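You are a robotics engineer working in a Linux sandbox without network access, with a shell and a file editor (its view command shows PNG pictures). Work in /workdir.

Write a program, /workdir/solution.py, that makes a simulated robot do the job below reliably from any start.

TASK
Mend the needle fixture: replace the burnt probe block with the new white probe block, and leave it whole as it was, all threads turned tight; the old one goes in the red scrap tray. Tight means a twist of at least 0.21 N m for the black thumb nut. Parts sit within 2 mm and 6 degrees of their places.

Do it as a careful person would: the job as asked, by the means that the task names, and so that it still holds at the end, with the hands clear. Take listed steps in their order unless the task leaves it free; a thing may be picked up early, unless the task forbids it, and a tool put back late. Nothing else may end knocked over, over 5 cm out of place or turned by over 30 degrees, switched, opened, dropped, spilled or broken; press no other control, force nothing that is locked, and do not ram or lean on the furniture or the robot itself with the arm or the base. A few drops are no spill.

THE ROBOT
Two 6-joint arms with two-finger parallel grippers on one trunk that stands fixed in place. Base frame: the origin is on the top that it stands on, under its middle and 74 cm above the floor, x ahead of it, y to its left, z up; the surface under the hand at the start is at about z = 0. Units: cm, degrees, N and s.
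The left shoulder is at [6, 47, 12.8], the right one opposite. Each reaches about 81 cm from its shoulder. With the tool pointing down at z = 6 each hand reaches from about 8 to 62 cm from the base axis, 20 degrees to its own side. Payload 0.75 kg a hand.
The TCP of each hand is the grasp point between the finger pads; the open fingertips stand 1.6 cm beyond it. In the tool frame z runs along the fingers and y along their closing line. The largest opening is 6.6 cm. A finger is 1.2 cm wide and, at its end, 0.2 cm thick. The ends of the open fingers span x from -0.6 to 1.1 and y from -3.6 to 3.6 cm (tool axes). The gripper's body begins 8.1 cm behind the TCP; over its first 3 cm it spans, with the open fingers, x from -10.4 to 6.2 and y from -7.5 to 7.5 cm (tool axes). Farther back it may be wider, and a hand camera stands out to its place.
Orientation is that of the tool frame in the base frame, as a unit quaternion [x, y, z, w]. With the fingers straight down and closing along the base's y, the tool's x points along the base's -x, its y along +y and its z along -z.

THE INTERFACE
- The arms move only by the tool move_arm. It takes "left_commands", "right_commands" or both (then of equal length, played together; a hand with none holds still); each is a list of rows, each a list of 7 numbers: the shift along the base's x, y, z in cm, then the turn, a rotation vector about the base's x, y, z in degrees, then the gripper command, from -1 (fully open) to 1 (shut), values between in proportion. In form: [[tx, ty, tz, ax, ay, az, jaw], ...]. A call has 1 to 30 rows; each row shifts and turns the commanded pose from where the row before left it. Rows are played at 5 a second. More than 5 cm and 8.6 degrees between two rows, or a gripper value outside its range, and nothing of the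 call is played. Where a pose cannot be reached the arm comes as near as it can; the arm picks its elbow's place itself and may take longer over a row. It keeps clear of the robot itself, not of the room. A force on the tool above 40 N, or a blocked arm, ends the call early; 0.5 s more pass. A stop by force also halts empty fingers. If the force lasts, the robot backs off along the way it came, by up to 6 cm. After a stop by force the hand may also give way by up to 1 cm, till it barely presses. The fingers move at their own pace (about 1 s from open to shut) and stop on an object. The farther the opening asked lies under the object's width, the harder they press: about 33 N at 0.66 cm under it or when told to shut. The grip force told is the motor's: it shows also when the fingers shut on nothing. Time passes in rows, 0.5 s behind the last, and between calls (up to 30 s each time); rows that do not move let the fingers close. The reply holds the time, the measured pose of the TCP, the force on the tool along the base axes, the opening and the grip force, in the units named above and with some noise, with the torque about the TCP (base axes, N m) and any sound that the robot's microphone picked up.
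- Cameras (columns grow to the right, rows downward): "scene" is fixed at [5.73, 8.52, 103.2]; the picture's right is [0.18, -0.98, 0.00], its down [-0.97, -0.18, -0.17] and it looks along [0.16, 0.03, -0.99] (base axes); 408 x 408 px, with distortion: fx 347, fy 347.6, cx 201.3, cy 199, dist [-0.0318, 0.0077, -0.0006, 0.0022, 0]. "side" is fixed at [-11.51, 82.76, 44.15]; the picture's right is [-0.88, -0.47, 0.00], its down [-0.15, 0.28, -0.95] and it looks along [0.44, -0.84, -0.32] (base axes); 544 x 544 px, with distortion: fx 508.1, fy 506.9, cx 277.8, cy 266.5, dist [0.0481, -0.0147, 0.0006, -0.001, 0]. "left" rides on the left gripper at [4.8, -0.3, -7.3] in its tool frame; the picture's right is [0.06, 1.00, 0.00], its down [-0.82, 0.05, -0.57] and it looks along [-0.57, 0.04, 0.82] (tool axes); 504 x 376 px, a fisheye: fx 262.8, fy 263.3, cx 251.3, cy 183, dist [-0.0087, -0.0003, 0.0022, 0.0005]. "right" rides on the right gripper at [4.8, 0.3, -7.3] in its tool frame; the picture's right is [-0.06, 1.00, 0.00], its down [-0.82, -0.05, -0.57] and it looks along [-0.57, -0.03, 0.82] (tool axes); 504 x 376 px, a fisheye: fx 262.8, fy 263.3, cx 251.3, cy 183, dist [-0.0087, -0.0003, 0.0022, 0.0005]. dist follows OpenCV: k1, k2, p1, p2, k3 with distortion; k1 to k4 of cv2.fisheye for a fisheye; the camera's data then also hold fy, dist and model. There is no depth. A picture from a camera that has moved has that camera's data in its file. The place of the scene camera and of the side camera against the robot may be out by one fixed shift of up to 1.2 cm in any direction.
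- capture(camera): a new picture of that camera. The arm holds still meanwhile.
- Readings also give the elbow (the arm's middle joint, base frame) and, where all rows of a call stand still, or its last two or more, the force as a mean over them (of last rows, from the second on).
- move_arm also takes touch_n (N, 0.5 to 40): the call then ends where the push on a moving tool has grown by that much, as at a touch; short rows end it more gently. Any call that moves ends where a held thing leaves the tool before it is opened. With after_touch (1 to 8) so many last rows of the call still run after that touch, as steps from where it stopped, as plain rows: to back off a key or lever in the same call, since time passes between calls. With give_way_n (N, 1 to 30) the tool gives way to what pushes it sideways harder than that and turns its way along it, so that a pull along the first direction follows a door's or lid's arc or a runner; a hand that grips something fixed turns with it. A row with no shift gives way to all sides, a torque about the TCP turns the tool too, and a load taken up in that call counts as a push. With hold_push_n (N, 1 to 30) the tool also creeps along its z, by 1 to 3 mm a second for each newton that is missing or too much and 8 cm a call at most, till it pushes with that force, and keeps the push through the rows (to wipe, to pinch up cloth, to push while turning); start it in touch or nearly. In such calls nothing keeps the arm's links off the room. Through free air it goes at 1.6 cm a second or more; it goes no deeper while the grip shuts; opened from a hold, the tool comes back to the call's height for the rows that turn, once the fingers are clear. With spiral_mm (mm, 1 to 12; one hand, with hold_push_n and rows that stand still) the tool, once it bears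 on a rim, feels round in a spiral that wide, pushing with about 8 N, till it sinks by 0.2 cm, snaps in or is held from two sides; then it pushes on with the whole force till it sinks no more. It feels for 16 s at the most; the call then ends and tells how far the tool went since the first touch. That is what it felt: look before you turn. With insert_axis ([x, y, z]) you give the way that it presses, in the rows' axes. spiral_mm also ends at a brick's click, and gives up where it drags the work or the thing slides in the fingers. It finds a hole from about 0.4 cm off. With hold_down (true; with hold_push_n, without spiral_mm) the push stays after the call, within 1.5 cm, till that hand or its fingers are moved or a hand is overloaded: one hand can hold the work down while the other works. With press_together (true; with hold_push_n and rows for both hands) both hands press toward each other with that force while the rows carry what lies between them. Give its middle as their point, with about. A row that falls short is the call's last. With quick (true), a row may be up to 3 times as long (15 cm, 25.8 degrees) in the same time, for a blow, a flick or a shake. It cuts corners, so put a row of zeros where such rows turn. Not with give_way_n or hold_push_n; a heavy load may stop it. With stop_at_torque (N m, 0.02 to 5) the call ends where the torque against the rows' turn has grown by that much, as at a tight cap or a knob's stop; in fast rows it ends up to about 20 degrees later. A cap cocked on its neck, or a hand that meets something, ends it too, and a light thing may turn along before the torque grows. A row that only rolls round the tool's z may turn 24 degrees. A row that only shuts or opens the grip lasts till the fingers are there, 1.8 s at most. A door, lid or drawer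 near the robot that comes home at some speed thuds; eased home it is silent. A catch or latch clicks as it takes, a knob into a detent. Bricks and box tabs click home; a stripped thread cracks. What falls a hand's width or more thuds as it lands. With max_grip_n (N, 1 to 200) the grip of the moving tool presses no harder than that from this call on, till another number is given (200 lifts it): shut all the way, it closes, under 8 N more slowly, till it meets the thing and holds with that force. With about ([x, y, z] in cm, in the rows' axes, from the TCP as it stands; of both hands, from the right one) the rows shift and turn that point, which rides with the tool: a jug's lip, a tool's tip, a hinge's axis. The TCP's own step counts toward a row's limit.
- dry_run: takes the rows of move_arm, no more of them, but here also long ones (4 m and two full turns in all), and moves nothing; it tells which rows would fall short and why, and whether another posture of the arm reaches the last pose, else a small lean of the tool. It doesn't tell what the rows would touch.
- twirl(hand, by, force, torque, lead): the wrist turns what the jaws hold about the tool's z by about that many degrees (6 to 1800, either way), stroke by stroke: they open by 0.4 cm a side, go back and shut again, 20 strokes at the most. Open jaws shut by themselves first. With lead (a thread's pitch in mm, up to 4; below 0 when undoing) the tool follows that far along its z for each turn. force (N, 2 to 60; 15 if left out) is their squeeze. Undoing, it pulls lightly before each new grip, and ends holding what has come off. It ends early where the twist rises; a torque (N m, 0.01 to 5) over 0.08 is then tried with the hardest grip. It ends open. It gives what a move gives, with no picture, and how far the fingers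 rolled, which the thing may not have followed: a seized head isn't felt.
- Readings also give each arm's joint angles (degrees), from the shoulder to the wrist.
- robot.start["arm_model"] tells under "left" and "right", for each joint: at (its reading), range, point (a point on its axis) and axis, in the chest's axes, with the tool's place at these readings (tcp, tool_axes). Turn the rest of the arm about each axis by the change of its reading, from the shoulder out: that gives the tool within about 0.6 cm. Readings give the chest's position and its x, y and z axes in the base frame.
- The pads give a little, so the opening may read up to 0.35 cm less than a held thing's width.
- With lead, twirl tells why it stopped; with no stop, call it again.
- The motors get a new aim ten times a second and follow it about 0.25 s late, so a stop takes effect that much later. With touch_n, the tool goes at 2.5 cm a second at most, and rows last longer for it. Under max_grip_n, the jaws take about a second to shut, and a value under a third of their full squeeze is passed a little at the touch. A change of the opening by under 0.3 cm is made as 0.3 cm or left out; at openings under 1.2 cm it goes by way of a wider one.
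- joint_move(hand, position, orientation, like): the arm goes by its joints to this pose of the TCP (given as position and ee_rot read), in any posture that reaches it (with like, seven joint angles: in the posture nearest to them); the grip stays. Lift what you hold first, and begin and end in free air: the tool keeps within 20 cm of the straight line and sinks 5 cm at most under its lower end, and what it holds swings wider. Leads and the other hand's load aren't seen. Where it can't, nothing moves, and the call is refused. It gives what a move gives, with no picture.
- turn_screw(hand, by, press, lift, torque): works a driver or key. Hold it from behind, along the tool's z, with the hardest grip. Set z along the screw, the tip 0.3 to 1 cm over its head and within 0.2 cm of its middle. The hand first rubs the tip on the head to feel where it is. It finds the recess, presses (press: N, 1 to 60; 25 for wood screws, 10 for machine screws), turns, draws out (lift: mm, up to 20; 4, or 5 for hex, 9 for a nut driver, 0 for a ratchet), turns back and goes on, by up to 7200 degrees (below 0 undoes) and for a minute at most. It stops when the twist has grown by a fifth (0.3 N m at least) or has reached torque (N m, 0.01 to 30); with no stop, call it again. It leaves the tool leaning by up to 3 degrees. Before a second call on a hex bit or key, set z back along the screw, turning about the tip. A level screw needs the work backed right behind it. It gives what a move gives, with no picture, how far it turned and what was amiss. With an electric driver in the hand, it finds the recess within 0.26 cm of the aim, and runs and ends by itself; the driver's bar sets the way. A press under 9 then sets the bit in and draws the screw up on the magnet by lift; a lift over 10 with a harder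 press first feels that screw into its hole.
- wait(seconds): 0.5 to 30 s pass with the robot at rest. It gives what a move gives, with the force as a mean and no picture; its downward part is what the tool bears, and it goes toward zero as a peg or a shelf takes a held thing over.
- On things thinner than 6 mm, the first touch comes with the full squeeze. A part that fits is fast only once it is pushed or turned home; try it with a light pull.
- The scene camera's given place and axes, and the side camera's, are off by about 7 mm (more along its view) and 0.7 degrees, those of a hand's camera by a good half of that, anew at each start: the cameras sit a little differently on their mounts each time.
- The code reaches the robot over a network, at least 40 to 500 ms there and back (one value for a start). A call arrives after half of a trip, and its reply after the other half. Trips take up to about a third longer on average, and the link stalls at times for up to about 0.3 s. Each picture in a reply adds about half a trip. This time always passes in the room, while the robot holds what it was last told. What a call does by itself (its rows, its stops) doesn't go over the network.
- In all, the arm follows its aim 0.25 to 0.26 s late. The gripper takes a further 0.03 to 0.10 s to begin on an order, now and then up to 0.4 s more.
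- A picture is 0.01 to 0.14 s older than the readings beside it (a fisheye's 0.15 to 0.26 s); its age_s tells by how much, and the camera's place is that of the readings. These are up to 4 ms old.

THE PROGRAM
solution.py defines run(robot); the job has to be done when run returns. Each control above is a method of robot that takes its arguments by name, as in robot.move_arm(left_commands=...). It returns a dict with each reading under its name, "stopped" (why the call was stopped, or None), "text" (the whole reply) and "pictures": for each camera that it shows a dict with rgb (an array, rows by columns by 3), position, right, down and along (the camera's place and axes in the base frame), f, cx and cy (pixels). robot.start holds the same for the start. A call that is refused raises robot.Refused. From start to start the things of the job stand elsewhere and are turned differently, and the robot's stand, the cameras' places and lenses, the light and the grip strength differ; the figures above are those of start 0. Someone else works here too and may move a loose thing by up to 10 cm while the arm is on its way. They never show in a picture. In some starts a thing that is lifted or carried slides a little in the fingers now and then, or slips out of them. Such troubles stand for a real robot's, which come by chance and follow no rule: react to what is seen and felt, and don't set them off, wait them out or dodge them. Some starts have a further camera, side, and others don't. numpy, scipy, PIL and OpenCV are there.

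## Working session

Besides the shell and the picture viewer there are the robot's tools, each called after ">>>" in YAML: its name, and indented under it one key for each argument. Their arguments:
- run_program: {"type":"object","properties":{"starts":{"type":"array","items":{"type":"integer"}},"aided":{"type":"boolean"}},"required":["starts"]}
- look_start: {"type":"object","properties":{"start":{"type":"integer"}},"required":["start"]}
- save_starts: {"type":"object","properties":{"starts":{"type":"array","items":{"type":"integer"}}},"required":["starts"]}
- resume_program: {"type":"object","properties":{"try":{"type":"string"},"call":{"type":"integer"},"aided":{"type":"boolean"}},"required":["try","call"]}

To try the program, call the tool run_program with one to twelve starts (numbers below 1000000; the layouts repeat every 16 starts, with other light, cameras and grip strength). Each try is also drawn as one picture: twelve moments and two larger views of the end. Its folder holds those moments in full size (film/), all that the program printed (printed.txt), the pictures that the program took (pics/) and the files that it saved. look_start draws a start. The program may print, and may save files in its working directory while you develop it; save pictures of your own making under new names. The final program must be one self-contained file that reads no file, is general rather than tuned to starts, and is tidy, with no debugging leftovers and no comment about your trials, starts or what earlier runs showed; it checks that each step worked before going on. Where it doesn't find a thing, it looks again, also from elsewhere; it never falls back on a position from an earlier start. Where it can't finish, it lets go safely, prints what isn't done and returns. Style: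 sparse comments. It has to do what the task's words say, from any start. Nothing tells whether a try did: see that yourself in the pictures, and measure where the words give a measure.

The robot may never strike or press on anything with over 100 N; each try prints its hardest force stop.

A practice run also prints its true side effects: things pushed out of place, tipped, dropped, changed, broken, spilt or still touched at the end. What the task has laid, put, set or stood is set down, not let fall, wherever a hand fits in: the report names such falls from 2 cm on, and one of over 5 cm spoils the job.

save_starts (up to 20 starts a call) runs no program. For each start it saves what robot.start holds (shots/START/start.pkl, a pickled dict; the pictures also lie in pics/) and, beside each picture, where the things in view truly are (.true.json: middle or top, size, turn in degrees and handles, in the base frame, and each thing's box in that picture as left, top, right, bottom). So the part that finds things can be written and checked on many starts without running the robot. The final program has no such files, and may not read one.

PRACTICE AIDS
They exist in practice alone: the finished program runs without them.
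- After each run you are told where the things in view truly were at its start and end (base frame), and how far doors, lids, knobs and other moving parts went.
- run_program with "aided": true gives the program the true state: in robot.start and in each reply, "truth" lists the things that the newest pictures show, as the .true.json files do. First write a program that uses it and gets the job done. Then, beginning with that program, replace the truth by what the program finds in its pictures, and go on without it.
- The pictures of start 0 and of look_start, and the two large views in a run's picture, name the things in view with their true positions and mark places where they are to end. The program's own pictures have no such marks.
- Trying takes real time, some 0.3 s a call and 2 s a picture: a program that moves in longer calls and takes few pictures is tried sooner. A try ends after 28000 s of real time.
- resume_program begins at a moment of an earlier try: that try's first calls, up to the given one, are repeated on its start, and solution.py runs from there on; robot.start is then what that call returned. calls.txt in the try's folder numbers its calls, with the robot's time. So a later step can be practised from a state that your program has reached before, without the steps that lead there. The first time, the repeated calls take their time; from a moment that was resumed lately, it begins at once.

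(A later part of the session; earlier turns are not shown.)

View /workdir/runs/065_start337/film.png

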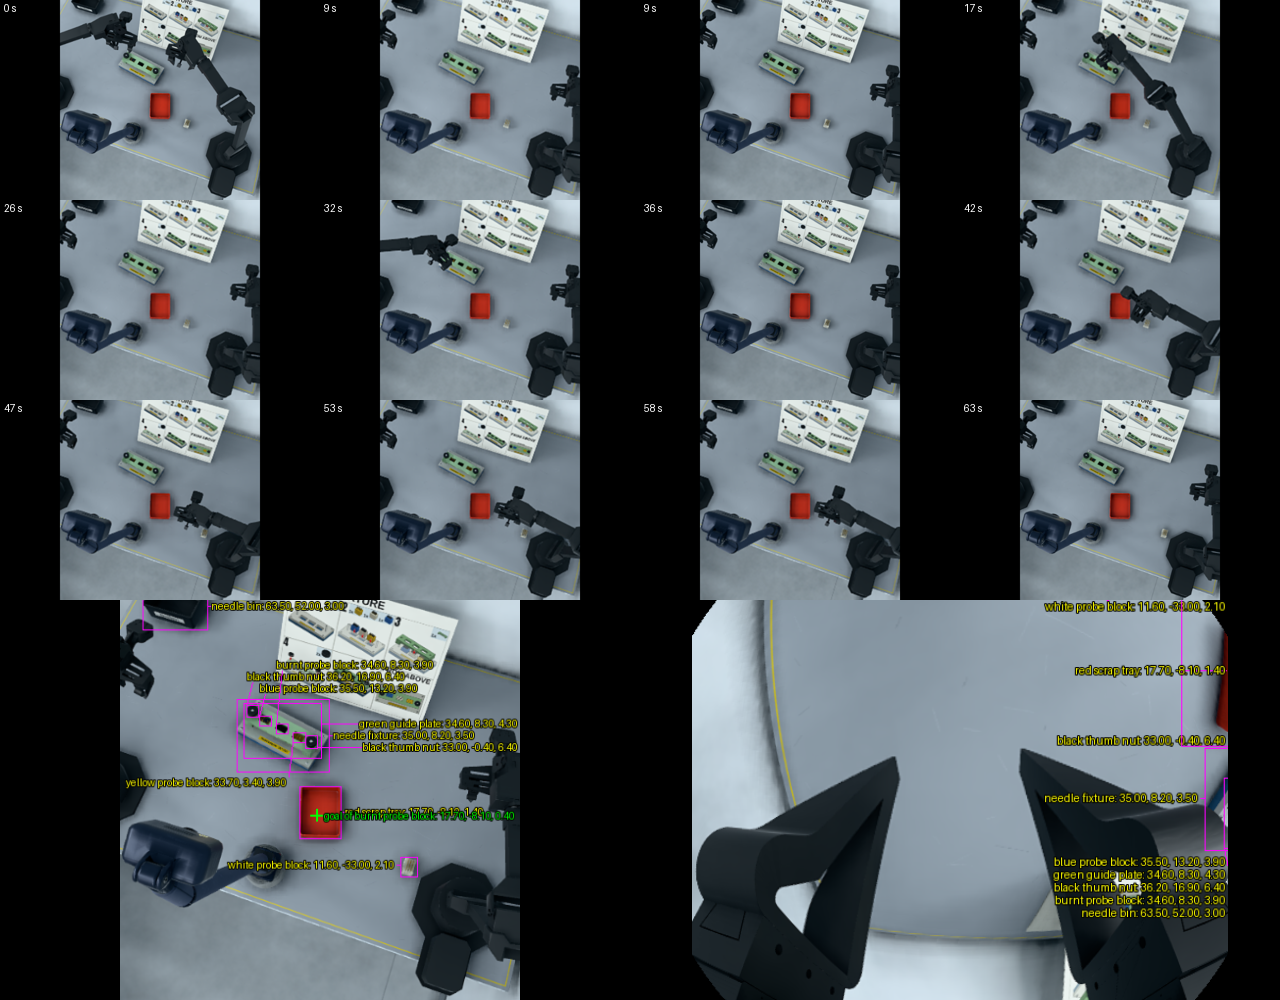

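```bash
cd /workdir && cat runs/065_start337/calls.txt | cut -c1-220; sed -n 860,1400p solution.py
```

```text
1 4.3 s move_arm
2 8.9 s move_arm
3 9.1 s capture
4 17.0 s move_arm
5 17.1 s capture
6 20.4 s move_arm
7 20.6 s capture
8 25.6 s move_arm
9 29.4 s move_arm
10 29.5 s capture
11 32.5 s move_arm
12 32.7 s capture
13 36.1 s move_arm
14 36.3 s capture
15 40.2 s move_arm
16 40.4 s capture
17 42.0 s move_arm
18 45.4 s move_arm
19 45.6 s capture
20 47.5 s move_arm
21 48.8 s move_arm
22 50.1 s move_arm
23 50.3 s capture
24 52.7 s move_arm
25 54.0 s move_arm
26 55.3 s move_arm
27 56.6 s move_arm
28 57.9 s move_arm
29 59.2 s move_arm
30 62.5 s move_arm
    def update(self, H, miss, noise):
        K = self.cov @ H.T @ np.linalg.inv(H @ self.cov @ H.T + noise)
        self.cov = self.cov - K @ H @ self.cov
        self.bias, self.anchor = self.bias + (K @ miss)[:6], self.anchor + (K @ miss)[6:]


TRAVEL = 0.75
# twists as read, which takes in up to 0.09 N m of the wrist's friction
TIGHT, FIRM = 0.32, 0.36
MAST_BERTH = 16
WASHED_OUT = 235
WORKPLACE, NEAREST, FARTHEST = np.array([22, 0]), -4, 44


class Stuck(Exception):
    """The job can't be finished."""


class Part:
    """A part that is 'seated' in the fixture, 'held', 'lying' about, 'lost' or 'scrapped'."""

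    def __init__(self, name, shape, pattern, tint, seat, size, hold, across):
        """`size` is half its length, half its width and its height; it is gripped `hold` above its foot."""
        self.name, self.shape, self.pattern, self.tint, self.seat = name, shape, pattern, tint, seat
        self.size, self.hold, self.across = np.array(size), hold, across
        self.round = size[0] == size[1]
        self.state, self.pose, self.home = 'seated', None, None
        self.turn = self.aside = 0.0
        self.measured = self.fallen = False

    def gripped(self, turn, aside):
        """The part as gripped another way: with the hand turned or, for the plate, aside on one of its rails."""
        other = copy.copy(self)
        other.turn, other.aside = turn, aside
        return other

    def hand_pose(self, rise=0.0):
        return downward([0, self.aside, self.hold + rise], self.turn)

    def endwise(self):
        return not self.round and abs(np.sin(self.turn)) > 0.5

    def width(self):
        """The opening that the fingers read when they grip it."""
        return RAIL_WIDTH if self.aside else self.across + 2 * (self.size[0] - self.size[1]) * self.endwise()

    def gape(self):
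        return min(OPENING, self.width() + (1.2 if self.round or self.aside else 1.5))

    def box(self):
        return level(self.pose), *self.size[:2], self.pose[2, 3] + self.size @ np.abs(self.pose[2, :3])

    def outline(self):
        return np.array([[x, y, 0] for x in np.linspace(-1, 1, int(self.size[0]) + 1) for y in (-1, 1)]) * self.size

    def has_its_colour(self, view, T):
        a = turns(360, 15)
        ring = np.c_[np.cos(a), np.sin(a)]
        ring = ring if self.round else ring / np.abs(ring).max(1)[:, None]
        rim = np.c_[ring * (self.size[:2] - 0.25), np.full(len(a), NUT_HEIGHT if self.round else BLOCK_HEIGHT)]
        return self.tint(colours(view, view.project(apply(T, rim)))).mean() > 0.2


def hand_points(width):
    """Points on the outside of the fingers and the gripper's body, in the tool frame; the +y side comes first."""
    w = width / 2
    finger = [[x, w + y, z] for x1, y, z in ((0.7, 0.3, 1.6), (1, 0.75, 0.5), (1.2, 1.2, -0.6), (1.5, 1.75, -1.5),
                                             (1.8, 2.3, -2.5), (2.4, 4.2, -4)) for x in (-x1, x1)]
    body = [[x, 7.5, -8.1] for x in (-10.4, -6, -2, 2, 6.2)] + [[x, y, -8.1] for x in (-10.4, 7.5) for y in (0, 3.7)]
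    side = np.array(finger + body)
    return np.vstack([side, side * [1, -1, 1]])


def outside(P, box):
    """How far points lie beside and above an upright box."""
    pose, half_x, half_y, height = box
    Q = apply(inv(pose), P)
    return np.linalg.norm(np.maximum(np.abs(Q[..., :2]) - [half_x, half_y], 0), axis=-1), P[..., 2] - height


def room(P, boxes):
    """Least distance between the boxes and each set of points."""
    gaps = (outside(P, box) for box in boxes)
    return np.min([np.hypot(beside, np.maximum(above, 0)).min(-1) for beside, above in gaps], axis=0)


def perched(T):
    """Whether a part with this pose lies on something other than the table alone."""
    return T[2, 3] > 0.9 or lean(T) > 4


def placed(points, spots, yaw):
    return spots[:, None] + points @ rot([0, 0, yaw]).T


class Job:
    def __init__(self, link):
        self.link = link
        self.arms = [Arm(link, hand) for hand in ('left', 'right')]
        self.arm = None
        top, pocket = flat(0, 0, BASE_TOP, 0), flat(0, 0, POCKET_FLOOR, 0)
        studs = [flat(x, 0, NUT_SEAT, 0) for x in (-STUD_X, STUD_X)]
        self.nuts = [Part('thumb nut', nut_shape(), NUT_PATTERN, black, stud, (1.5, 1.5, 1.6), 2.2, 2.87)
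                     for stud in studs]
        self.plate = Part('guide plate', add_plate(Shape(), 0), PLATE_PATTERN, green, top, (10, 2.7, 2.6), 2.4, 5.35)
        self.old = Part('burnt block', block_shape(), BURNT_PATTERN, brown, pocket, (1.8, 1.3, 4.1), 3.3, 2.5)
        self.new = Part('white block', block_shape(), WHITE_PATTERN, cream, pocket, (1.8, 1.3, 4.1), 3.3, 2.5)
        self.new.state = 'lost'
        self.parts = self.nuts + [self.plate, self.old, self.new]
        self.fixture = self.tray = self.table = None
        self.scene_shift = np.zeros(3)
        self.undisturbed, self.loosened, self.blocked = set(), False, []

    # Moving about

    def obstacles(self, but=None):
        boxes = [(np.eye(4), 4.5, 4.5, 9), (np.eye(4), 2.5, 2.5, 100)]
        if self.fixture is not None:
            boxes += [(level(self.fixture), 11, 5.2, 3.3), (level(self.fixture), 10.3, 2.7, 8)]
        if self.tray is not None and but != 'tray':
            boxes.append((self.tray, 6.5, 5, 4.5 if self.old.state == 'scrapped' else 2.8))
        return boxes + [part.box() for part in self.parts if part.state == 'lying' and part is not but]

    def clear_height(self, T):
        """The least height at which the hand and its load pass over everything at this place."""
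        arm = self.arm
        points = hand_points(arm.width)
        if arm.held:
            points = np.vstack([points, apply(arm.in_hand, arm.held.outline())])
        P = apply(T, points)
        rises = [1.8 - P[:, 2].min()]
        for box in self.obstacles()[2:]:
            beside, above = outside(P, box)
            rises += list(1.0 - above[beside < 2])
        return T[2, 3] + max(rises)

    def travel(self, goal):
        """Goes to a pose over the things on the table and round the camera mast."""
        arm = self.arm
        goal, here = arm.within_reach(goal), arm.pose

        def outward(T):
            T = arm.eased(T, 20, max(14 - T[2, 3], 0))
            T[:2, 3] *= max(1, MAST_BERTH / np.linalg.norm(T[:2, 3]))
            return T

        path = [here] + arm.line(goal, 2.5)
        if np.linalg.norm(gap(goal, here) * [1, 1, 0, 0, 0, 15]) > 5:
            path = [here] + stepped([here] + [outward(T) for T in path[1:]] + [goal])
        sag = min(0.15 * np.hypot(*gap(goal, here)[:2]), 2.5)
        need = np.array([max(T[2, 3], self.clear_height(T) + sag) for T in path])
        xy = np.array([T[:2, 3] for T in path])
        heights = (need - 1.5 * np.linalg.norm(xy[:, None] - xy, axis=2)).max(1)
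        path = stepped([here] + [raised(T, z - T[2, 3]) for T, z in zip(path, heights)] + [goal])
        if path:
            arm.follow(path)

    def viewpoint(self, T):
        """The pose moved clear of the camera mast and of the things on the table."""
        T = self.arm.eased(T)
        away = np.arctan2(T[1, 3], T[0, 3])
        while room(apply(T, hand_points(self.arm.width)), self.obstacles()[:2]) < 3:
            T = flat(0.4 * np.cos(away), 0.4 * np.sin(away), 0, 0) @ T
        return raised(T, max(self.clear_height(T) - T[2, 3], 0))

    def look_from(self, p, roll=0):
        self.travel(self.viewpoint(self.arm.facing(p, roll)))
        return Sight(self.arm)

    def park(self):
        if self.arm:
            self.travel(self.arm.facing([28, self.arm.side * 43, 17]))
        self.arm = None

    def use(self, arm):
        if self.arm not in (None, arm):
            self.park()
        self.arm = arm
        return arm

    def nearest(self, T):
        return min(self.arms, key=lambda arm: arm.distance(T[:3, 3]))

    # Looking

    def from_above(self):
        view = View(self.link.capture(camera='scene')['pictures']['scene'])
        return view, flat(*self.scene_shift, 0) @ view.given

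    def scene(self):
        """Takes the hands out of the way and looks from above."""
        self.park()
        return self.from_above()

    def scene_search(self, part):
        view, eye = self.scene()
        if np.median(view.rgb) > WASHED_OUT:
            return []
        bare = BareTable(view, eye)
        found = search(view, eye, part.pattern, WORKPLACE, 42, keep=8)
        found = [(T, score, bare.around(T[:3, 3], 4.5)) for T, score in found]
        found = [f for f in found if part is self.plate or (f[2] > 0.3 and not self.taken(f[0], part))]
        return [f[0] for f in sorted(found, key=lambda f: -f[1] - 0.5 * f[2])]

    def sweep(self, pattern):
        """Yields what the hands' cameras find of a pattern, all over the table."""
        for roll in (0, 90, -90):
            for x, y in ((24, 9), (24, 27), (10, 21), (24, -9), (24, -27), (10, -21)):
                self.use(self.nearest(flat(x, y, 0, 0)))
                sight = self.look_from([x, y, 17], roll)
                found = search(sight.view, sight.eye, pattern, np.array([x, y]), 17, sight.mask)
                yield from (T for T, score in found if score > 0.45)

    def spot(self, pattern, name, picture):
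        found = search(*picture, pattern, WORKPLACE, 42)
        pose = found[0][0] if found and found[0][1] > 0.5 else next(self.sweep(pattern), None)
        if pose is None:
            raise Snag(f'the {name} is not to be seen')
        return pose

    def taken(self, T, part):
        """Whether something else is known to stand at this place."""
        return any(outside(T[:3, 3], box)[0] < 0.3 for box in self.obstacles(part))

    def finger_views(self):
        """Yields pictures of the open fingers, each against other ground."""
        arm = self.arm
        yield View(self.link.start['pictures'][arm.hand])
        for x, y, roll in ((24, 30, 0), (26, 16, 40), (30, 42, -40)):
            yield self.look_from([x, arm.side * y, 17], arm.side * roll).view

    def survey(self):
        for arm in self.arms:
            self.use(arm)
            if not any(arm.calibrate(view) for view in self.finger_views()):
                raise Snag(f'the {arm.hand} camera does not show the fingers')
        view, eye = self.scene()
        self.fixture = self.spot(SHUT_PATTERN, 'fixture', (view, eye))
        self.tray = self.spot(TRAY_PATTERN, 'scrap tray', (view, eye))
        roughly = self.fixture
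        for arm in sorted(self.arms, key=lambda arm: -arm.distance(self.fixture[:3, 3])):
            self.use(arm)
            self.study_fixture()
        beliefs = [(arm.anchor, arm.cov[6:, 6:]) for arm in self.arms]
        if np.hypot(*(beliefs[0][0] - beliefs[1][0])[:2]) < 4:
            for arm, belief in zip(self.arms, beliefs[::-1]):
                arm.agree(*belief)
            self.fixture = flat(*self.arm.anchor[:2], 0, self.arm.anchor[2])
        shift = np.r_[self.fixture[:2, 3] - roughly[:2, 3], 0]
        if np.linalg.norm(shift) < 4:
            self.scene_shift = self.scene_shift + shift
            self.tray, eye = flat(*shift, 0) @ self.tray, flat(*shift, 0) @ eye
        self.table = BareTable(view, eye)

    def study_fixture(self):
        """Looks at the fixture from a few places, which also shows how the arm's readings are off."""
        arm, seen = self.arm, 0
        for back, z, roll in ((3, 16, 0), (10, 12, 25), (6, 19, -30), (0, 14, 70)):
            p = self.fixture[:3, 3]
            way = arm.bearing(p)
            seen += self.see_fixture(self.look_from([p[0] - back * np.cos(way), p[1] - back * np.sin(way), z], roll))
            if seen == 2:
                return
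        if not seen:
            self.fixture = self.alike(self.spot(self.fixture_patterns()[0], 'fixture', self.scene()))
            self.use(arm)
            raise Snag('the fixture was not where it was expected')

    def fixture_patterns(self):
        return {'seated': [SHUT_PATTERN], 'lost': [OPEN_PATTERN, SHUT_PATTERN]}.get(self.plate.state, [OPEN_PATTERN])

    def occluders(self, sight):
        arm = sight.arm
        return [(arm.held.shape, inv(arm.mount) @ arm.in_hand)] if arm.held else []

    def alike(self, T):
        """The fixture looks much the same turned half round; this picks the way it is known to stand."""
        return min((T, T @ flat(0, 0, 0, np.pi)), key=lambda T: abs(wrap(yaw_of(T) - yaw_of(self.fixture))))

    def see_fixture(self, sight):
        arm, shut = sight.arm, self.plate.state in ('seated', 'lost')
        known, others = arm.cov is not None, self.occluders(sight)
        sigma = [0.7, 0.7, 0.1, 0.004, 0.004, 0.05] if known else [2, 2, 2, 0.08, 0.08, 0.1]

        def guesses():
            hand = flat(*arm.pose[:2, 3], 0, 0)
            for play in (0, 0.08, -0.08) if known else ():
                yield hand @ flat(0, 0, 0, play) @ inv(hand) @ self.fixture
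            for pattern in self.fixture_patterns():
                for T, _ in search(sight.view, sight.eye, pattern, self.fixture[:2, 3], 13, sight.mask, 2):
                    yield self.alike(T)

        fits = []
        for guess in guesses():
            T = inv(sight.eye) @ guess
            shape = fixture_shape(shut, self.plate.state == 'lost')
            f = locate(sight.view, shape, T, sigma, sight.mask, others, 22 if known else 30)
            if shut and self.loosened:
                f = fit(sight.view, fixture_shape(shut, True), T, sigma, sight.mask, others, (5, 3, 2, 2), start=f.pose)
            if f.share > 0.65 and f.count > (40 if known else 80):
                fits.append(f)
                if f.share > 0.8:
                    break
        if fits:
            f = max(fits, key=lambda f: f.count * f.share)
            arm.learn(f.pose, arm.hand in self.undisturbed)
            self.undisturbed.add(arm.hand)
            self.fixture = sight.eye @ f.pose
        return bool(fits)

    def look_at_fixture(self):
        sight = Sight(self.arm)
        if self.arm.held:
            self.see_held(sight)
        if not self.see_fixture(sight):
            raise Snag('the fixture is not in sight')
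        return sight

    def see_held(self, sight):
        """Measures how the load sits in the fingers."""
        arm, part = sight.arm, sight.arm.held
        guess, pivot = inv(arm.mount) @ arm.in_hand, part.hand_pose(-1)[:3, 3]
        axes = [1, 0, 2, 4, 3, 5] if part.endwise() else range(6)
        sigma = np.take([0.4, 0.2, 0.4, 0.001, 0.06 if part is self.plate else 0.001, 0.004], axes)
        f = locate(sight.view, part.shape, guess, sigma, sight.mask, reach=16, pivot=pivot)
        if f.share < 0.8:
            sigma = np.take([0.6, 0.1, 0.6, 0.01, 0.2, 0.01], axes)
            slants = [np.take([0, 0, 0, 0, a, 0], axes) for a in (0, 0.3, -0.3)]
            fits = [locate(sight.view, part.shape, guess @ nudge(d, pivot), sigma, sight.mask, reach=24, pivot=pivot)
                    for d in slants]
            tipped = max(fits, key=lambda f: f.count * f.share)
            f = tipped if tipped.share > f.share + 0.1 and tipped.count > f.count else f
        if f.share < 0.5 or lean(arm.mount @ f.pose) > 20 or abs(apply(arm.mount @ f.pose, pivot)[1]) > 0.25:
            raise Snag(f'the {part.name} has shifted in the fingers')
        arm.in_hand = arm.mount @ f.pose

    def see_seated(self, sight, part, rises, least=0.55):
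        """Where a part sits against its seat on the fixture, or None where it isn't seen there."""
        seat = inv(sight.eye) @ self.fixture @ part.seat
        sigma = [0.12, 0.12, 1.5, 0.002, 0.002, 0.002] if part.round else [0.15, 0.15, 1.5, 0.02, 0.02, 0.02]
        starts = [seat @ flat(0, 0, z, 0) for z in rises]
        fits = [fit(sight.view, part.shape, seat, sigma, sight.mask, reaches=(6, 4, 3, 2, 2), start=T) for T in starts]
        if max(f.share for f in fits) < 0.7:
            sigma[:3] = 0.4, 0.4, 0.15
            fits += [locate(sight.view, part.shape, T, sigma, sight.mask, reach=14) for T in starts]
        f = max(fits, key=lambda f: f.count * f.share)
        return (inv(seat) @ f.pose)[:3, 3] if f.share > least and f.count > 20 else None

    def fit_small(self, sight, part):
        """A nut or a block that stands on the table."""
        view, eye = sight.view, sight.eye
        found = search(view, eye, part.pattern, part.pose[:2, 3], 14, sight.mask, 4)
        found.sort(key=lambda c: 0.01 * np.linalg.norm(c[0][:2, 3] - part.pose[:2, 3]) - c[1])
        sigma = [1.5, 1.5, 0.4, 0.025, 0.025, 0.01 if part.round else 0.3]
        for T in [part.pose] * part.measured + [T for T, _ in found]:
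            if self.taken(T, part):
                continue
            fits = []
            for turn in [0] if part.round or T is part.pose else turns(180, 22.5):
                guess = flat(*T[:2, 3], 0, yaw_of(part.pose) + turn)
                fits.append(locate(view, part.shape, inv(eye) @ guess, sigma, sight.mask, reach=16))
                if fits[-1].share > 0.9:
                    break
            f = max(fits, key=lambda f: f.share * f.count)
            if f.share > 0.7 and f.count > 30 and part.has_its_colour(view, f.pose):
                return f
        return None

    def fit_loose_plate(self, sight):
        """The plate on the table or, after a slip, slanting on top of other things."""
        view, eye, plate = sight.view, sight.eye, self.plate
        slants = [(0, 0), (0, 0.14), (0, -0.14), (0, 0.3), (0, -0.3), (0.35, 0), (-0.35, 0)]

        def guesses():
            if plate.measured:
                yield plate.pose
            for rise in (0, 3, 5.5, 1.5, 7):
                pattern = PLATE_HEIGHT + rise, *plate.pattern[1:]
                for T, _ in search(view, eye, pattern, plate.pose[:2, 3], 14, sight.mask, 2):
                    T = flat(*T[:2, 3], rise, yaw_of(plate.pose) + wrap(2 * (yaw_of(T) - yaw_of(plate.pose))) / 2)
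                    for slant in slants if rise else slants[:1]:
                        yield T @ nudge(np.array([0, 0, 0, *slant, 0]), PLATE_HEIGHT * Z)

        best = None
        for T in guesses():
            sigma = [1.5, 1.5, 1, 0.2, 0.15, 0.3] if perched(T) else [1.5, 1.5, 0.4, 0.025, 0.025, 0.3]
            f = locate(view, plate.shape, inv(eye) @ T, sigma, sight.mask, reach=16, pivot=PLATE_HEIGHT * Z)
            least = best.share if best else 0.82 if perched(eye @ f.pose) else 0.7
            # a plate on its back fits as one that is sunk into the table
            if f.count > 60 and f.share > least and (eye @ f.pose)[2, 3] > -0.8:
                best = f
                if f.share > 0.85:
                    break
        return best

    def see_loose(self, sight, part):
        """Looks for a part round where it was last known, and updates its pose."""
        f = self.fit_loose_plate(sight) if part is self.plate else self.fit_small(sight, part)
        if f:
            part.pose, part.state, part.measured = sight.eye @ f.pose, 'lying', True
            if part is not self.plate or not perched(part.pose):
                part.pose = raised(level(part.pose), part.pose[2, 3])
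        return bool(f)

    def see_scrapped(self, sight):
        found = search(sight.view, sight.eye, SCRAP_PATTERN, self.tray[:2, 3], 5, sight.mask, 2)
        return any(score > 0.5 and outside(T[:3, 3], (self.tray, 4.9, 3.4, 0))[0] == 0 for T, score in found)

    def find(self, part):
        """Looks for a part from ever farther away."""
        part.state, part.aside, last = 'lost', 0.0, part.pose
        seat = self.fixture @ part.seat
        if part is not self.plate and last is not None and np.hypot(*gap(last, seat)[:2]) < 3:
            self.use(self.nearest(seat)).grip(OPENING)
            if self.see_seated(self.over_seat(part, 4, 0 if part.round else None), part, (0, 0.4, 0.8)) is not None:
                part.state, part.fallen = 'seated', True
                return

        def guesses():
            if last is not None:
                yield from ((last, roll) for roll in (0, 120, -120))
            yield from ((T, 0) for T in self.scene_search(part)[:3])
            yield from ((T, 0) for T in self.sweep(part.pattern) if part is self.plate or not self.taken(T, part))

        for T, roll in guesses():
            if not NEAREST < T[0, 3] < FARTHEST or self.nearest(T).distance(T[:3, 3]) < 18:
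                continue
            self.use(self.arm if self.arm and self.arm.gets_to(T[:3, 3]) else self.nearest(T))
            ahead = min(T[0, 3], self.fixture[0, 3] + 5)
            sight = self.look_from([ahead, T[1, 3], 18 if part is self.plate else 15], roll)
            if part is self.old and outside(T[:3, 3], (self.tray, 6.5, 5, 0))[0] < 4 and self.see_scrapped(sight):
                part.state = 'scrapped'
                return
            part.pose, part.measured = T, False
            if self.see_loose(sight, part):
                if part is self.plate and self.lies_on_seat(part):
                    part.state = 'seated'
                return
            part.pose = last
        raise Snag(f'the {part.name} is not to be seen')

    def lies_on_seat(self, part):
        T = inv(self.fixture @ part.seat) @ part.pose
        return np.linalg.norm(T[:3, 3]) < 1 and abs(np.sin(yaw_of(T))) < 0.1 and lean(T) < 3

    def see_tray(self):
        """Updates the tray's pose; tells the doubt that is left, which is large where its ends are out of sight."""
        sight = Sight(self.arm)
        self.see_held(sight)
        found = [T for T, _ in search(sight.view, sight.eye, TRAY_PATTERN, self.tray[:2, 3], 13, sight.mask, 1)]
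        sigma = [2, 2, 0.4, 0.02, 0.02, 0.2]
        for T in [self.tray] + found + [pose_of(self.tray[:3, :3], T[:3, 3]) for T in found]:
            f = locate(sight.view, tray_shape(), inv(sight.eye) @ T, sigma, sight.mask, self.occluders(sight), 40)
            if f.share > 0.72 and f.count > 30:
                self.tray = level(sight.eye @ f.pose)
                return f.spread[:2].max()
        return np.inf

    # Taking up and setting down

    def free_spot(self, part, arms):
        """A pose on the bare table for the part, where these arms have room to grip it."""
        here = self.arm.pose @ self.arm.in_hand
        spots = np.array([[x, y, 0] for x in np.arange(4, 40, 1.0) for y in np.arange(-38, 38, 1.0)])
        spots = spots[np.all([arm.reaches(spots + 12 * Z) & (arm.distance(spots) > 24) for arm in arms], 0)]
        boxes, now, best = self.obstacles() + self.blocked, BareTable(*self.from_above()), (np.inf, None)
        cost = 0.1 * np.linalg.norm(spots[:, :2] - here[:2, 3], axis=1)
        cost += np.maximum(spots[:, 0] - self.fixture[0, 3] + 3, 0)
        cost += np.maximum(MAST_BERTH - np.linalg.norm(spots, axis=1), 0) + 2 * self.arm.cramp(spots + 11 * Z)
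        if len(arms) == 1:
            cost += 10 * np.all([arm.distance(spots) < 60 for arm in self.arms], 0)
        hand = apply(part.hand_pose(), hand_points(part.gape() + 0.6))
        for turn in np.radians(np.arange(-90, 91, 15)):
            yaw = yaw_of(here) + turn
            foot = placed(part.outline(), spots, yaw)
            wide = placed(part.outline() * (1 + 2.5 / part.size) * [1, 1, 0], spots, yaw)
            space = np.minimum(room(foot, boxes), room(placed(hand, spots, yaw), boxes) + 0.5)
            roll = np.abs(wrap(yaw + part.turn - self.arm.bearing(spots)))
            total = cost + abs(turn) + 3 * np.maximum(4.5 - space, 0) ** 2 + 25 * (self.table.margin(wide) == 0).mean(1)
            total += 2 * np.maximum(2.5 - now.margin(foot).min(1), 0)
            total[(space < 1) | (roll > 2.4)] = np.inf
            if total.min() < best[0]:
                best = total.min(), flat(*spots[total.argmin()], yaw)
        if best[1] is None:
            raise Stuck(f'there is no room on the table for the {part.name}')
        return best[1]

    def grasp(self, arm, part):
        """The best grip for taking a part off the table, with the hand's opening and pose; None if out of reach."""
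        if not arm.gets_to(part.pose[:3, 3]):
            return None
        if part is self.plate:
            grips = [(part.turn + turn, aside) for turn in turns(360, 180) for aside in (0, RAIL_Y, -RAIL_Y)]
        elif part.round:
            grips = [(heading(arm.pose) - yaw_of(part.pose) + turn, 0) for turn in turns(360, 30)]
        else:
            grips = [(part.turn + turn, 0) for turn in turns(360, 90)]
        options, boxes = [], self.obstacles(part)
        for turn, aside in grips:
            trial = part.gripped(turn, aside)
            T, gape = part.pose @ trial.hand_pose(), trial.gape()
            sides = np.minimum(room(apply(T, hand_points(gape)).reshape(2, -1, 3), boxes), 1.2)
            play = (gape - trial.width()) / 2 - 0.35
            T = T @ flat(0, np.clip((sides[0] - sides[1]) / 2, -play, play), 0, 0)
            space = room(apply(T, hand_points(gape)), boxes)
            cost = abs(arm.roll(T) - arm.roll(arm.pose)) + 2 * max(2 - space, 0) + 20 * max(0.4 - space, 0)
            cost += 6 * trial.endwise() + 20 * (part is self.plate and turn != part.turn)
            cost += 4 * bool(aside) + 2 * (aside != part.aside)
            cost += 12 * sum(np.linalg.norm(gap(T, B) * [1, 1, 0, 0, 0, 2]) < 0.9 for B in arm.barred)
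            if abs(arm.roll(T)) < 2.85:
                options.append((cost, turn, aside, min(OPENING, gape + 0.7 * (space > 1 and not aside)), T))
        return min(options, key=lambda o: o[0])[1:]

    def close_on(self, part):
        arm = self.arm
        arm.grip(0, max_grip_n=30)
        if part.fallen and arm.width > part.width() + 0.35:
            # a block that is cocked in its pocket rights itself as it comes up
            start = arm.pose
            if arm.draw_up(start, 1.2, 13) and not arm.grips(part):
                arm.move(start, 0.45, False)
        if not arm.grips(part):
            raise Snag(f'the fingers missed the {part.name}')
        self.hold(part)

    def hold(self, part):
        if part.round:
            part.turn = 0.0
        self.arm.held, self.arm.in_hand = part, inv(part.hand_pose())
        part.state, part.fallen = 'held', False

    def pick(self, part):
        arm = self.arm
        stages = [(12.5 - part.hold, 2.5), (part.size[2] + 2.3 - part.hold, 0.35), (0, 0.25)]

        def aim():
            grasp = self.grasp(arm, part)
            if grasp is None:
                raise Snag(f'the {part.name} is out of reach')
            part.turn, part.aside, opening, goal = grasp
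            return opening, arm.eased(goal @ flat(0, 0, -stages[stage][0], 0), 0 if stage else 4)
```

```bash
cd /workdir && sed -n 1400,1889p solution.py
```

```text
            return opening, arm.eased(goal @ flat(0, 0, -stages[stage][0], 0), 0 if stage else 4)

        stage = 0
        for _ in range(9):
            opening, goal = aim()
            if stage < 2 and abs(arm.width - opening) > 0.35:
                arm.grip(opening)
            if stage == 0 or np.hypot(*gap(goal, arm.pose)[:2]) > 1.5:
                self.travel(goal)
            if stage:
                arm.settle(goal, 0.15, 0.15 if stage == 2 else 0.4, 1.5, 3)
            if not self.see_loose(Sight(arm), part):
                part.state = 'lost'
                raise Snag(f'the {part.name} is not where it was')
            e = gap(aim()[1], arm.pose)
            miss = np.hypot(*e[:2]) + (0 if part.round else 2 * abs(e[5]))
            if miss < stages[stage][1]:
                stage += 1
            elif miss > 0.8 and stage == 2:
                arm.move(raised(arm.pose, stages[1][0]), 0.7)
                stage = 1
            if stage == len(stages):
                break
        else:
            raise Snag(f'the hand did not come to rest at the {part.name}')
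        self.close_on(part)
        if part is self.plate and perched(part.pose):
            bottom = part.box()[3] - PLATE_HEIGHT
            arm.move(raised(level(part.pose), bottom) @ inv(arm.in_hand), 0.4)
            self.lift_out(part, max(STUD_TOP + 1.8 - bottom, 0.9))
        else:
            arm.move(raised(arm.pose, 2), 0.7)
            self.see_held(Sight(arm))

    def bring_near(self, part, arm):
        """Has the other hand pass a part over by way of the table, where it is too far off for this one."""
        if part.state == 'lost':
            self.find(part)
        if part.state == 'lying' and self.grasp(arm, part) is None:
            self.use(next(other for other in self.arms if other is not arm))
            self.pick(part)
        if part.state == 'held' and arm.held is not part:
            self.put(self.free_spot(part, self.arms))

    def take(self, part, arm):
        self.bring_near(part, arm)
        if part.state != 'held':
            self.use(arm)
            self.pick(part)
        for _ in range(3):
            if not (part.aside or part is self.new and (part.endwise() or lean(arm.in_hand) > 10)):
                return
            self.put(self.free_spot(part, [arm]))
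            self.pick(part)
        raise Snag(f'the {part.name} is not gripped squarely')

    def sink(self, goal, rest, wiggle=0.0):
        """Lowers the load in light steps, circling a little where it stalls; tells how far above `rest` it stays."""
        arm = self.arm
        above, stalls, step = arm.pose[2, 3] - goal[2, 3], 0, 0.75
        while stalls < 4:
            depth = max(above - (0.45 if stalls else step), rest - 0.4)
            path = arm.line(raised(goal, depth), 0.3)
            if stalls and wiggle:
                end, r = path[-1], wiggle * stalls
                path += [flat(r * np.cos(a), r * np.sin(a), 0, 0) @ end for a in turns(450, 45)] + [end, end]
            arm.follow(path, False)
            was, above = above, arm.pose[2, 3] - goal[2, 3]
            if above < rest + 0.22 and depth < rest - 0.2:
                break
            stalls, step = (stalls + 1, 0.75) if above > (was + depth) / 2 - 0.03 else (0, 1.0)
        return above - rest

    def let_go(self, state):
        arm, part = self.arm, self.arm.held
        part.pose, part.state, part.measured = level(arm.pose @ arm.in_hand), state, True
        arm.held, start = None, arm.pose
        arm.grip(part.gape())
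        # a finger that brushes the part can catch on it
        for aside, pull in ((0, 9), (0.3, 9), (-0.3, 9), (0, 20)):
            if arm.draw_up(start @ flat(0, aside, 0, 0), part.size[2] + 3.2 - part.hold, pull):
                return
        raise Snag(f'the fingers do not come clear of the {part.name}')

    def put(self, spot):
        arm, part = self.arm, self.arm.held
        try:
            self.travel(raised(spot, 2.5) @ inv(arm.in_hand))
            sight = Sight(arm)
            self.see_held(sight)
            ground, seen, _ = chart(sight.view, sight.eye, spot[:2, 3], 3, 0, sight.mask)
            if (red(ground) * seen).mean() > 0.1:
                raise Snag(f'the tray is in the way of the {part.name}')
            arm.settle(raised(spot, 1) @ inv(arm.in_hand), 0.4, 0.5, 1.5, 2)
            if self.sink(spot @ inv(arm.in_hand), 0.15) > 0.65:
                raise Snag(f'something is in the way of the {part.name}')
        except Snag:
            if arm.grips(part):
                self.blocked.append((spot, *part.size))
            raise
        self.let_go('lying')
        if not self.see_loose(Sight(arm), part):
            part.state = 'lost'
            raise Snag(f'the {part.name} is not where it was put')

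    def lay_down(self):
        """Sets the load down by touch alone."""
        part = self.arm.held
        goal = self.free_spot(part, [self.arm]) @ part.hand_pose()
        self.travel(raised(goal, 4))
        self.sink(goal, 0)
        self.let_go('lost')

    # The steps of the job

    def over_seat(self, part, rise, roll=None):
        """Brings the hand over a part's seat and looks at the fixture."""
        arm = self.arm
        if roll is None:
            part.turn = min(turns(360, 180), key=lambda turn: abs(arm.roll(self.fixture @ downward([0, 0, 0], turn))))
        for z in (13.5, part.seat[2, 3] + part.hold + rise):
            p = apply(self.fixture, [part.seat[0, 3], 0, z])
            self.travel(downward(p, yaw_of(self.fixture) + part.turn) if roll is None else arm.facing(p, roll))
            if z == 13.5 and not self.see_fixture(Sight(arm)):
                self.study_fixture()
                raise Snag('the fixture was not in sight')
        return self.look_at_fixture()

    def centre_on(self, nut, offset):
        arm = self.arm
        goal = downward(apply(self.fixture @ nut.seat, offset + nut.hold * Z), heading(arm.pose))
        arm.settle(goal, 0.12, 0.25, 0.9, 3)
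        arm.relax()

    def see_nut(self, nut, about=None):
        rises = (0, 0.4, 0.8) if about is None else (about, about - 0.25, about + 0.25)
        offset = self.see_seated(self.look_at_fixture(), nut, rises)
        if offset is None:
            raise Snag('the nut is not to be seen on its stud')
        return offset

    def turn_nut(self, nut, to, force=25, **options):
        self.undisturbed.clear()
        self.loosened, nut.fallen = True, False
        stopped = self.arm.stroke(to, 0, max_grip_n=force, **options)
        if not self.arm.grips(nut):
            raise Snag('the fingers missed the nut')
        return stopped

    def wind_back(self, nut, to):
        """Lets the nut go and turns the hand back, high enough to pass over the needles."""
        arm = self.arm
        arm.move(downward(arm.pose[:3, 3] + 1.1 * Z, heading(arm.pose)), 0.6, width=nut.gape())
        arm.stroke(to)

    def unscrew(self, nut):
        if nut.state == 'seated':
            arm = self.use(self.nearest(self.fixture @ nut.seat))
            arm.grip(nut.gape())
            self.over_seat(nut, 2.6, -ROLL)
            offset, free = self.see_nut(nut), 0
            if nut.home is None:
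                nut.home = min(offset[2], 0.1)
            for _ in range(16):
                self.centre_on(nut, offset)
                if nut.fallen:
                    self.close_on(nut)
                    break
                self.turn_nut(nut, ROLL)
                free += ramp(offset[2] - nut.home, TRAVEL - 0.3, TRAVEL - 0.05)
                if free > 1.8:
                    break
                self.wind_back(nut, -ROLL)
                offset = self.see_nut(nut, offset[2] + 0.1)
            else:
                raise Snag('the nut does not come undone')
            self.lift_out(nut, 1.8)
        self.set_aside(nut)

    def lift_out(self, part, by):
        arm = self.arm
        self.hold(part)
        self.undisturbed.clear()
        if not arm.draw_up(arm.pose, by, 13):
            arm.held, part.state = None, 'seated'
            raise Snag(f'the {part.name} is still fast')
        self.see_held(Sight(arm))

    def set_aside(self, part):
        if part.state == 'held':
            self.put(self.free_spot(part, [self.arm]))

    def take_out(self, part, by):
        arm = self.use(self.nearest(self.fixture))
        arm.grip(OPENING if part.fallen else part.gape())
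        self.over_seat(part, 2.2)
        for rise in (1.2, 0):
            arm.settle(self.fixture @ part.seat @ part.hand_pose(rise), 0.1, 0.2, 1, 4)
            if rise:
                self.look_at_fixture()
        self.close_on(part)
        self.lift_out(part, by)

    def remove_plate(self):
        plate = self.plate
        if plate.state == 'seated':
            self.take_out(plate, 5.4)
        elif plate.state == 'lying' and perched(plate.pose):
            self.take(plate, self.nearest(self.fixture))
        self.set_aside(plate)

    def tray_spot(self, arm, least_room=1):
        """The best pose in the tray for the burnt block from this arm, or None."""
        options = []
        for x in np.linspace(-2.7, 2.7, 5):
            for y in (-1.3, 0, 1.3):
                for turn in turns(360, 90):
                    T = self.tray @ downward([x, y, self.old.hold + 0.4], turn)
                    space = room(apply(T, hand_points(self.old.gape())), self.obstacles('tray'))
                    clear = space >= least_room and T[0, 3] + arm.side * T[1, 3] > 0
                    if clear and arm.reaches(T[:3, 3] + 5 * Z) and abs(arm.roll(T)) < 2.6:
                        cost = np.hypot(x, 2 * y) + 0.5 * abs(arm.roll(T) - arm.roll(arm.pose))
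                        options.append((cost + 3 * max(4 - space, 0) + 2 * arm.cramp(T[:3, 3] + 4 * Z), T))
        return min(options, key=lambda o: o[0])[1] if options else None

    def over_tray(self, height, least_room=1):
        goal = self.tray_spot(self.arm, least_room)
        if goal is None:
            raise Snag('the tray is out of reach')
        return raised(goal, height - goal[2, 3])

    def study_tray(self):
        """Looks at the tray from one place after another until its ends and its sides are measured."""
        arm = self.arm
        for height, back, turn in ((11, 3, 0), (14, 0, 0.7), (14, 4, 0), (14, 0, -0.7), (17, 0, 0)):
            T = self.viewpoint(self.over_tray(height, 0) @ flat(back, 0, 0, turn))
            if abs(arm.roll(T)) < 2.8:
                self.travel(T)
                if self.see_tray() < 0.5:
                    return
        self.tray = self.spot(TRAY_PATTERN, 'scrap tray', self.scene())
        self.use(arm)
        raise Snag('the tray was not where it was expected')

    def scrap_old(self):
        part = self.old
        if part.state == 'scrapped':
            return
        if part.state == 'seated':
            self.take_out(part, 2.7)
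        first = self.arm or self.nearest(self.tray)
        arm = first if self.tray_spot(first) is not None else self.nearest(self.tray)
        self.take(part, arm)
        for _ in range(3):
            self.study_tray()
            goal, before = self.over_tray(7.8), self.tray
            self.travel(goal)
            arm.settle(goal, 0.4, 0.6, 2, 2)
            doubt = self.see_tray()
            sure = doubt < 0.5 or (np.isfinite(doubt) and np.hypot(*gap(self.tray, before)[:2]) < 1.5)
            if sure and np.all(np.abs(apply(inv(self.tray), arm.pose[:3, 3])[:2]) < [3.4, 1.9]):
                break
        else:
            raise Snag('the hand did not come to rest over the tray')
        goal = level(arm.pose @ arm.in_hand) @ inv(arm.in_hand)
        arm.move(raised(goal, 1.8), 0.8)
        if self.sink(goal, 0.4) > 0.8:
            raise Snag('the burnt block did not reach the floor of the tray')
        self.let_go('scrapped')
        if not self.see_scrapped(Sight(arm)):
            part.state = 'lost'
            raise Snag('the burnt block is not to be seen in the tray')

    def seat_goal(self, part, rise):
        """The hand's pose that holds the load this far above its seat."""
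        arm = self.arm
        target = self.fixture @ part.seat @ flat(0, 0, rise, 0)
        if part.round:
            return target @ flat(0, 0, 0, yaw_of(inv(target) @ arm.pose @ arm.in_hand)) @ inv(arm.in_hand)
        goals = [target @ flat(0, 0, 0, a) @ inv(arm.in_hand) for a in turns(360, 180)]
        if part is self.plate and abs(arm.roll(goals[0])) < 2.8:
            return goals[0]
        return min(goals, key=lambda T: abs(arm.roll(T)))

    def misfit(self, part):
        """How far the load's lower end lies beside its seat, and how far above."""
        P = inv(self.fixture @ part.seat) @ self.arm.pose @ self.arm.in_hand
        ends = np.array([[k * (0 if part.round else 0.88 * part.size[0]), 0, 0] for k in (-1, 1)])
        there = apply(P, ends * np.sign(P[0, 0]))
        return np.linalg.norm((there - ends)[:, :2], axis=1).max(), P[2, 3]

    def line_up(self, part, rise, off):
        arm = self.arm
        for _ in range(6):
            goal = self.seat_goal(part, rise)
            arm.settle(goal, 0.6 * off, 0.2, 0.45 if part is self.plate else 0.9, 3)
            if part is self.plate:
                self.see_held(Sight(arm))
            else:
                self.look_at_fixture()
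            beside, above = self.misfit(part)
            if beside < off and abs(above - rise) < 0.3:
                return

    def insert(self, part, entry, rest):
        """Lowers the load onto its seat, which it meets at the height `entry` and where it stops at `rest`."""
        arm = self.arm
        for _ in range(4):
            self.line_up(part, entry + 0.35, 0.1)
            self.undisturbed.clear()
            left = self.sink(self.seat_goal(part, 0), rest, 0.14)
            if left < 0.3:
                return
            arm.move(self.seat_goal(part, entry + 0.8), 0.7)
        raise Snag(f'the {part.name} does not go onto its seat')

    def check_seated(self, part):
        offset = self.see_seated(self.look_at_fixture(), part, (0, 0.5, 1.0))
        if offset is None or offset[2] > 0.22:
            raise Snag(f'the {part.name} does not sit home')

    def sits_home(self, part):
        self.use(self.nearest(self.fixture)).grip(part.gape())
        offset = self.see_seated(self.over_seat(part, 4), part, (0, 0.5, 1.0), 0.8)
        return offset is not None and offset[2] < 0.15

    def fit_new(self):
        part = self.new
        if part.state == 'seated':
            if self.sits_home(part):
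                return
            self.take_out(part, 2.7)
        self.take(part, self.nearest(self.fixture))
        self.travel(self.seat_goal(part, 5))
        self.look_at_fixture()
        if lean(self.arm.in_hand) > 10:
            raise Snag('the white block hangs askew in the fingers')
        self.line_up(part, 3.2, 0.3)
        self.insert(part, BASE_TOP - POCKET_FLOOR, 0)
        self.let_go('seated')
        self.check_seated(part)

    def fit_plate(self):
        part = self.plate
        if part.state == 'seated':
            if self.sits_home(part):
                return
            self.take_out(part, 5.4)
        self.take(part, self.nearest(self.fixture))
        # the plate hides the fixture once it is over it
        self.travel(self.fixture @ flat(0, -7.5, 0, 0) @ inv(self.fixture) @ self.seat_goal(part, 5.2))
        self.look_at_fixture()
        self.travel(self.seat_goal(part, 5.2))
        self.insert(part, STUD_TOP - BASE_TOP, 0)
        self.let_go('seated')
        self.check_seated(part)

    def tighten(self, nut, near):
        """One clockwise stroke, in small steps from where the twist rises; tells the greatest twist read."""
        arm, peak = self.arm, 0
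        force = 200 if near else 25
        while arm.wrist > 8 - ROLL and self.turn_nut(nut, -ROLL, force, step=10 if near else 23, stop_at_torque=0.12):
            for k in range(9):
                if arm.width < nut.width() - 0.22:
                    return 0
                if arm.wrist < -ROLL or (k > 2 and peak < 0.15):
                    break
                self.turn_nut(nut, arm.wrist - 5, 200, step=2.5)
                peak = max(peak, arm.twist)
                if peak > FIRM:
                    break
            if peak > 0.15:
                break
        return peak

    def screw_on(self, nut):
        arm = self.nearest(self.fixture @ nut.seat)
        if nut.state == 'seated':
            self.use(arm).grip(nut.gape())
            self.over_seat(nut, 2.6, ROLL)
        else:
            self.take(nut, arm)
            self.travel(arm.facing(apply(self.fixture @ nut.seat, [0, 0, nut.hold + 4]), ROLL))
            self.look_at_fixture()
            self.insert(nut, STUD_TOP - NUT_SEAT, TRAVEL)
            arm.held, nut.state = None, 'seated'
            if np.hypot(*arm.in_hand[:2, 3]) < 0.25 and lean(arm.in_hand) < 3:
                self.turn_nut(nut, -ROLL)
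            self.wind_back(nut, ROLL)
        offset = self.see_nut(nut)
        for _ in range(14):
            self.centre_on(nut, offset)
            peak = self.tighten(nut, offset[2] < 0.2)
            self.wind_back(nut, ROLL)
            offset = self.see_nut(nut, max(offset[2] - 0.1, 0))
            if peak > TIGHT and offset[2] > 0.28:
                self.unscrew(nut)
                raise Snag('the nut seized before it was down')
            if peak > TIGHT:
                print(f'nut tightened to {peak:.2f} N m as read')
                return
        raise Snag('the nut does not come tight')

    def fetch_new(self):
        self.bring_near(self.new, self.nearest(self.fixture))

    def steps(self):
        return ([('find the fixture and the tray', self.survey), ('find the white block', self.fetch_new)]
                + [('undo a nut', self.unscrew, nut) for nut in self.nuts]
                + [('lift the plate off', self.remove_plate), ('scrap the burnt block', self.scrap_old),
                   ('fit the white block', self.fit_new), ('put the plate back', self.fit_plate)]
                + [('tighten a nut', self.screw_on, nut) for nut in self.nuts])

    # When something goes wrong

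    def come_clear(self):
        """Raises the hand from the work and makes sure of its load."""
        arm = self.arm
        if arm is None:
            return
        part = arm.held
        if part and not arm.grips(part):
            arm.held, part.state, part.pose = None, 'lost', level(arm.pose @ arm.in_hand)
            self.undisturbed.clear()
        if not arm.held and arm.jaw > 0.9:
            arm.grip(max(arm.width + 1.2, 4))
        arm.move(downward([*arm.pose[:2, 3], max(arm.pose[2, 3], 12)], heading(arm.pose)), 1.0)
        if arm.held:
            try:
                self.see_held(Sight(arm))
            except Snag:
                self.lay_down()

    def recover(self):
        self.come_clear()
        for part in self.parts:
            if part.state == 'lost' and part.pose is not None:
                self.find(part)

    def attempt(self, step, *args):
        for tries in range(6):
            try:
                if tries:
                    self.recover()
                step(*args)
                return True
            except (Snag, self.link.Refused) as snag:
                print(snag)
            except Stuck as stuck:
                print(stuck)
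                break
        return False

    def withdraw(self):
        for _ in range(4):
            try:
                self.come_clear()
                if self.arm and self.arm.held:
                    self.lay_down()
                self.park()
                return True
            except (Snag, Stuck, self.link.Refused) as snag:
                print(snag)
        return False


class Link:
    """The robot with its latest readings."""

    def __init__(self, robot):
        self.robot, self.Refused = robot, robot.Refused
        self.start = self.last = robot.start

    def move_arm(self, **arguments):
        self.last = self.robot.move_arm(**arguments)
        return self.last

    def capture(self, camera):
        return self.robot.capture(camera=camera)


def run(robot):
    job = Job(Link(robot))
    steps = job.steps()
    while steps and job.attempt(*steps[0][1:]):
        steps.pop(0)
    left = [step[0] for step in steps]
    if not job.withdraw():
        left.append('take the hands clear')
    print('Not done: ' + ', '.join(left) if left else 'The fixture is mended.')
```

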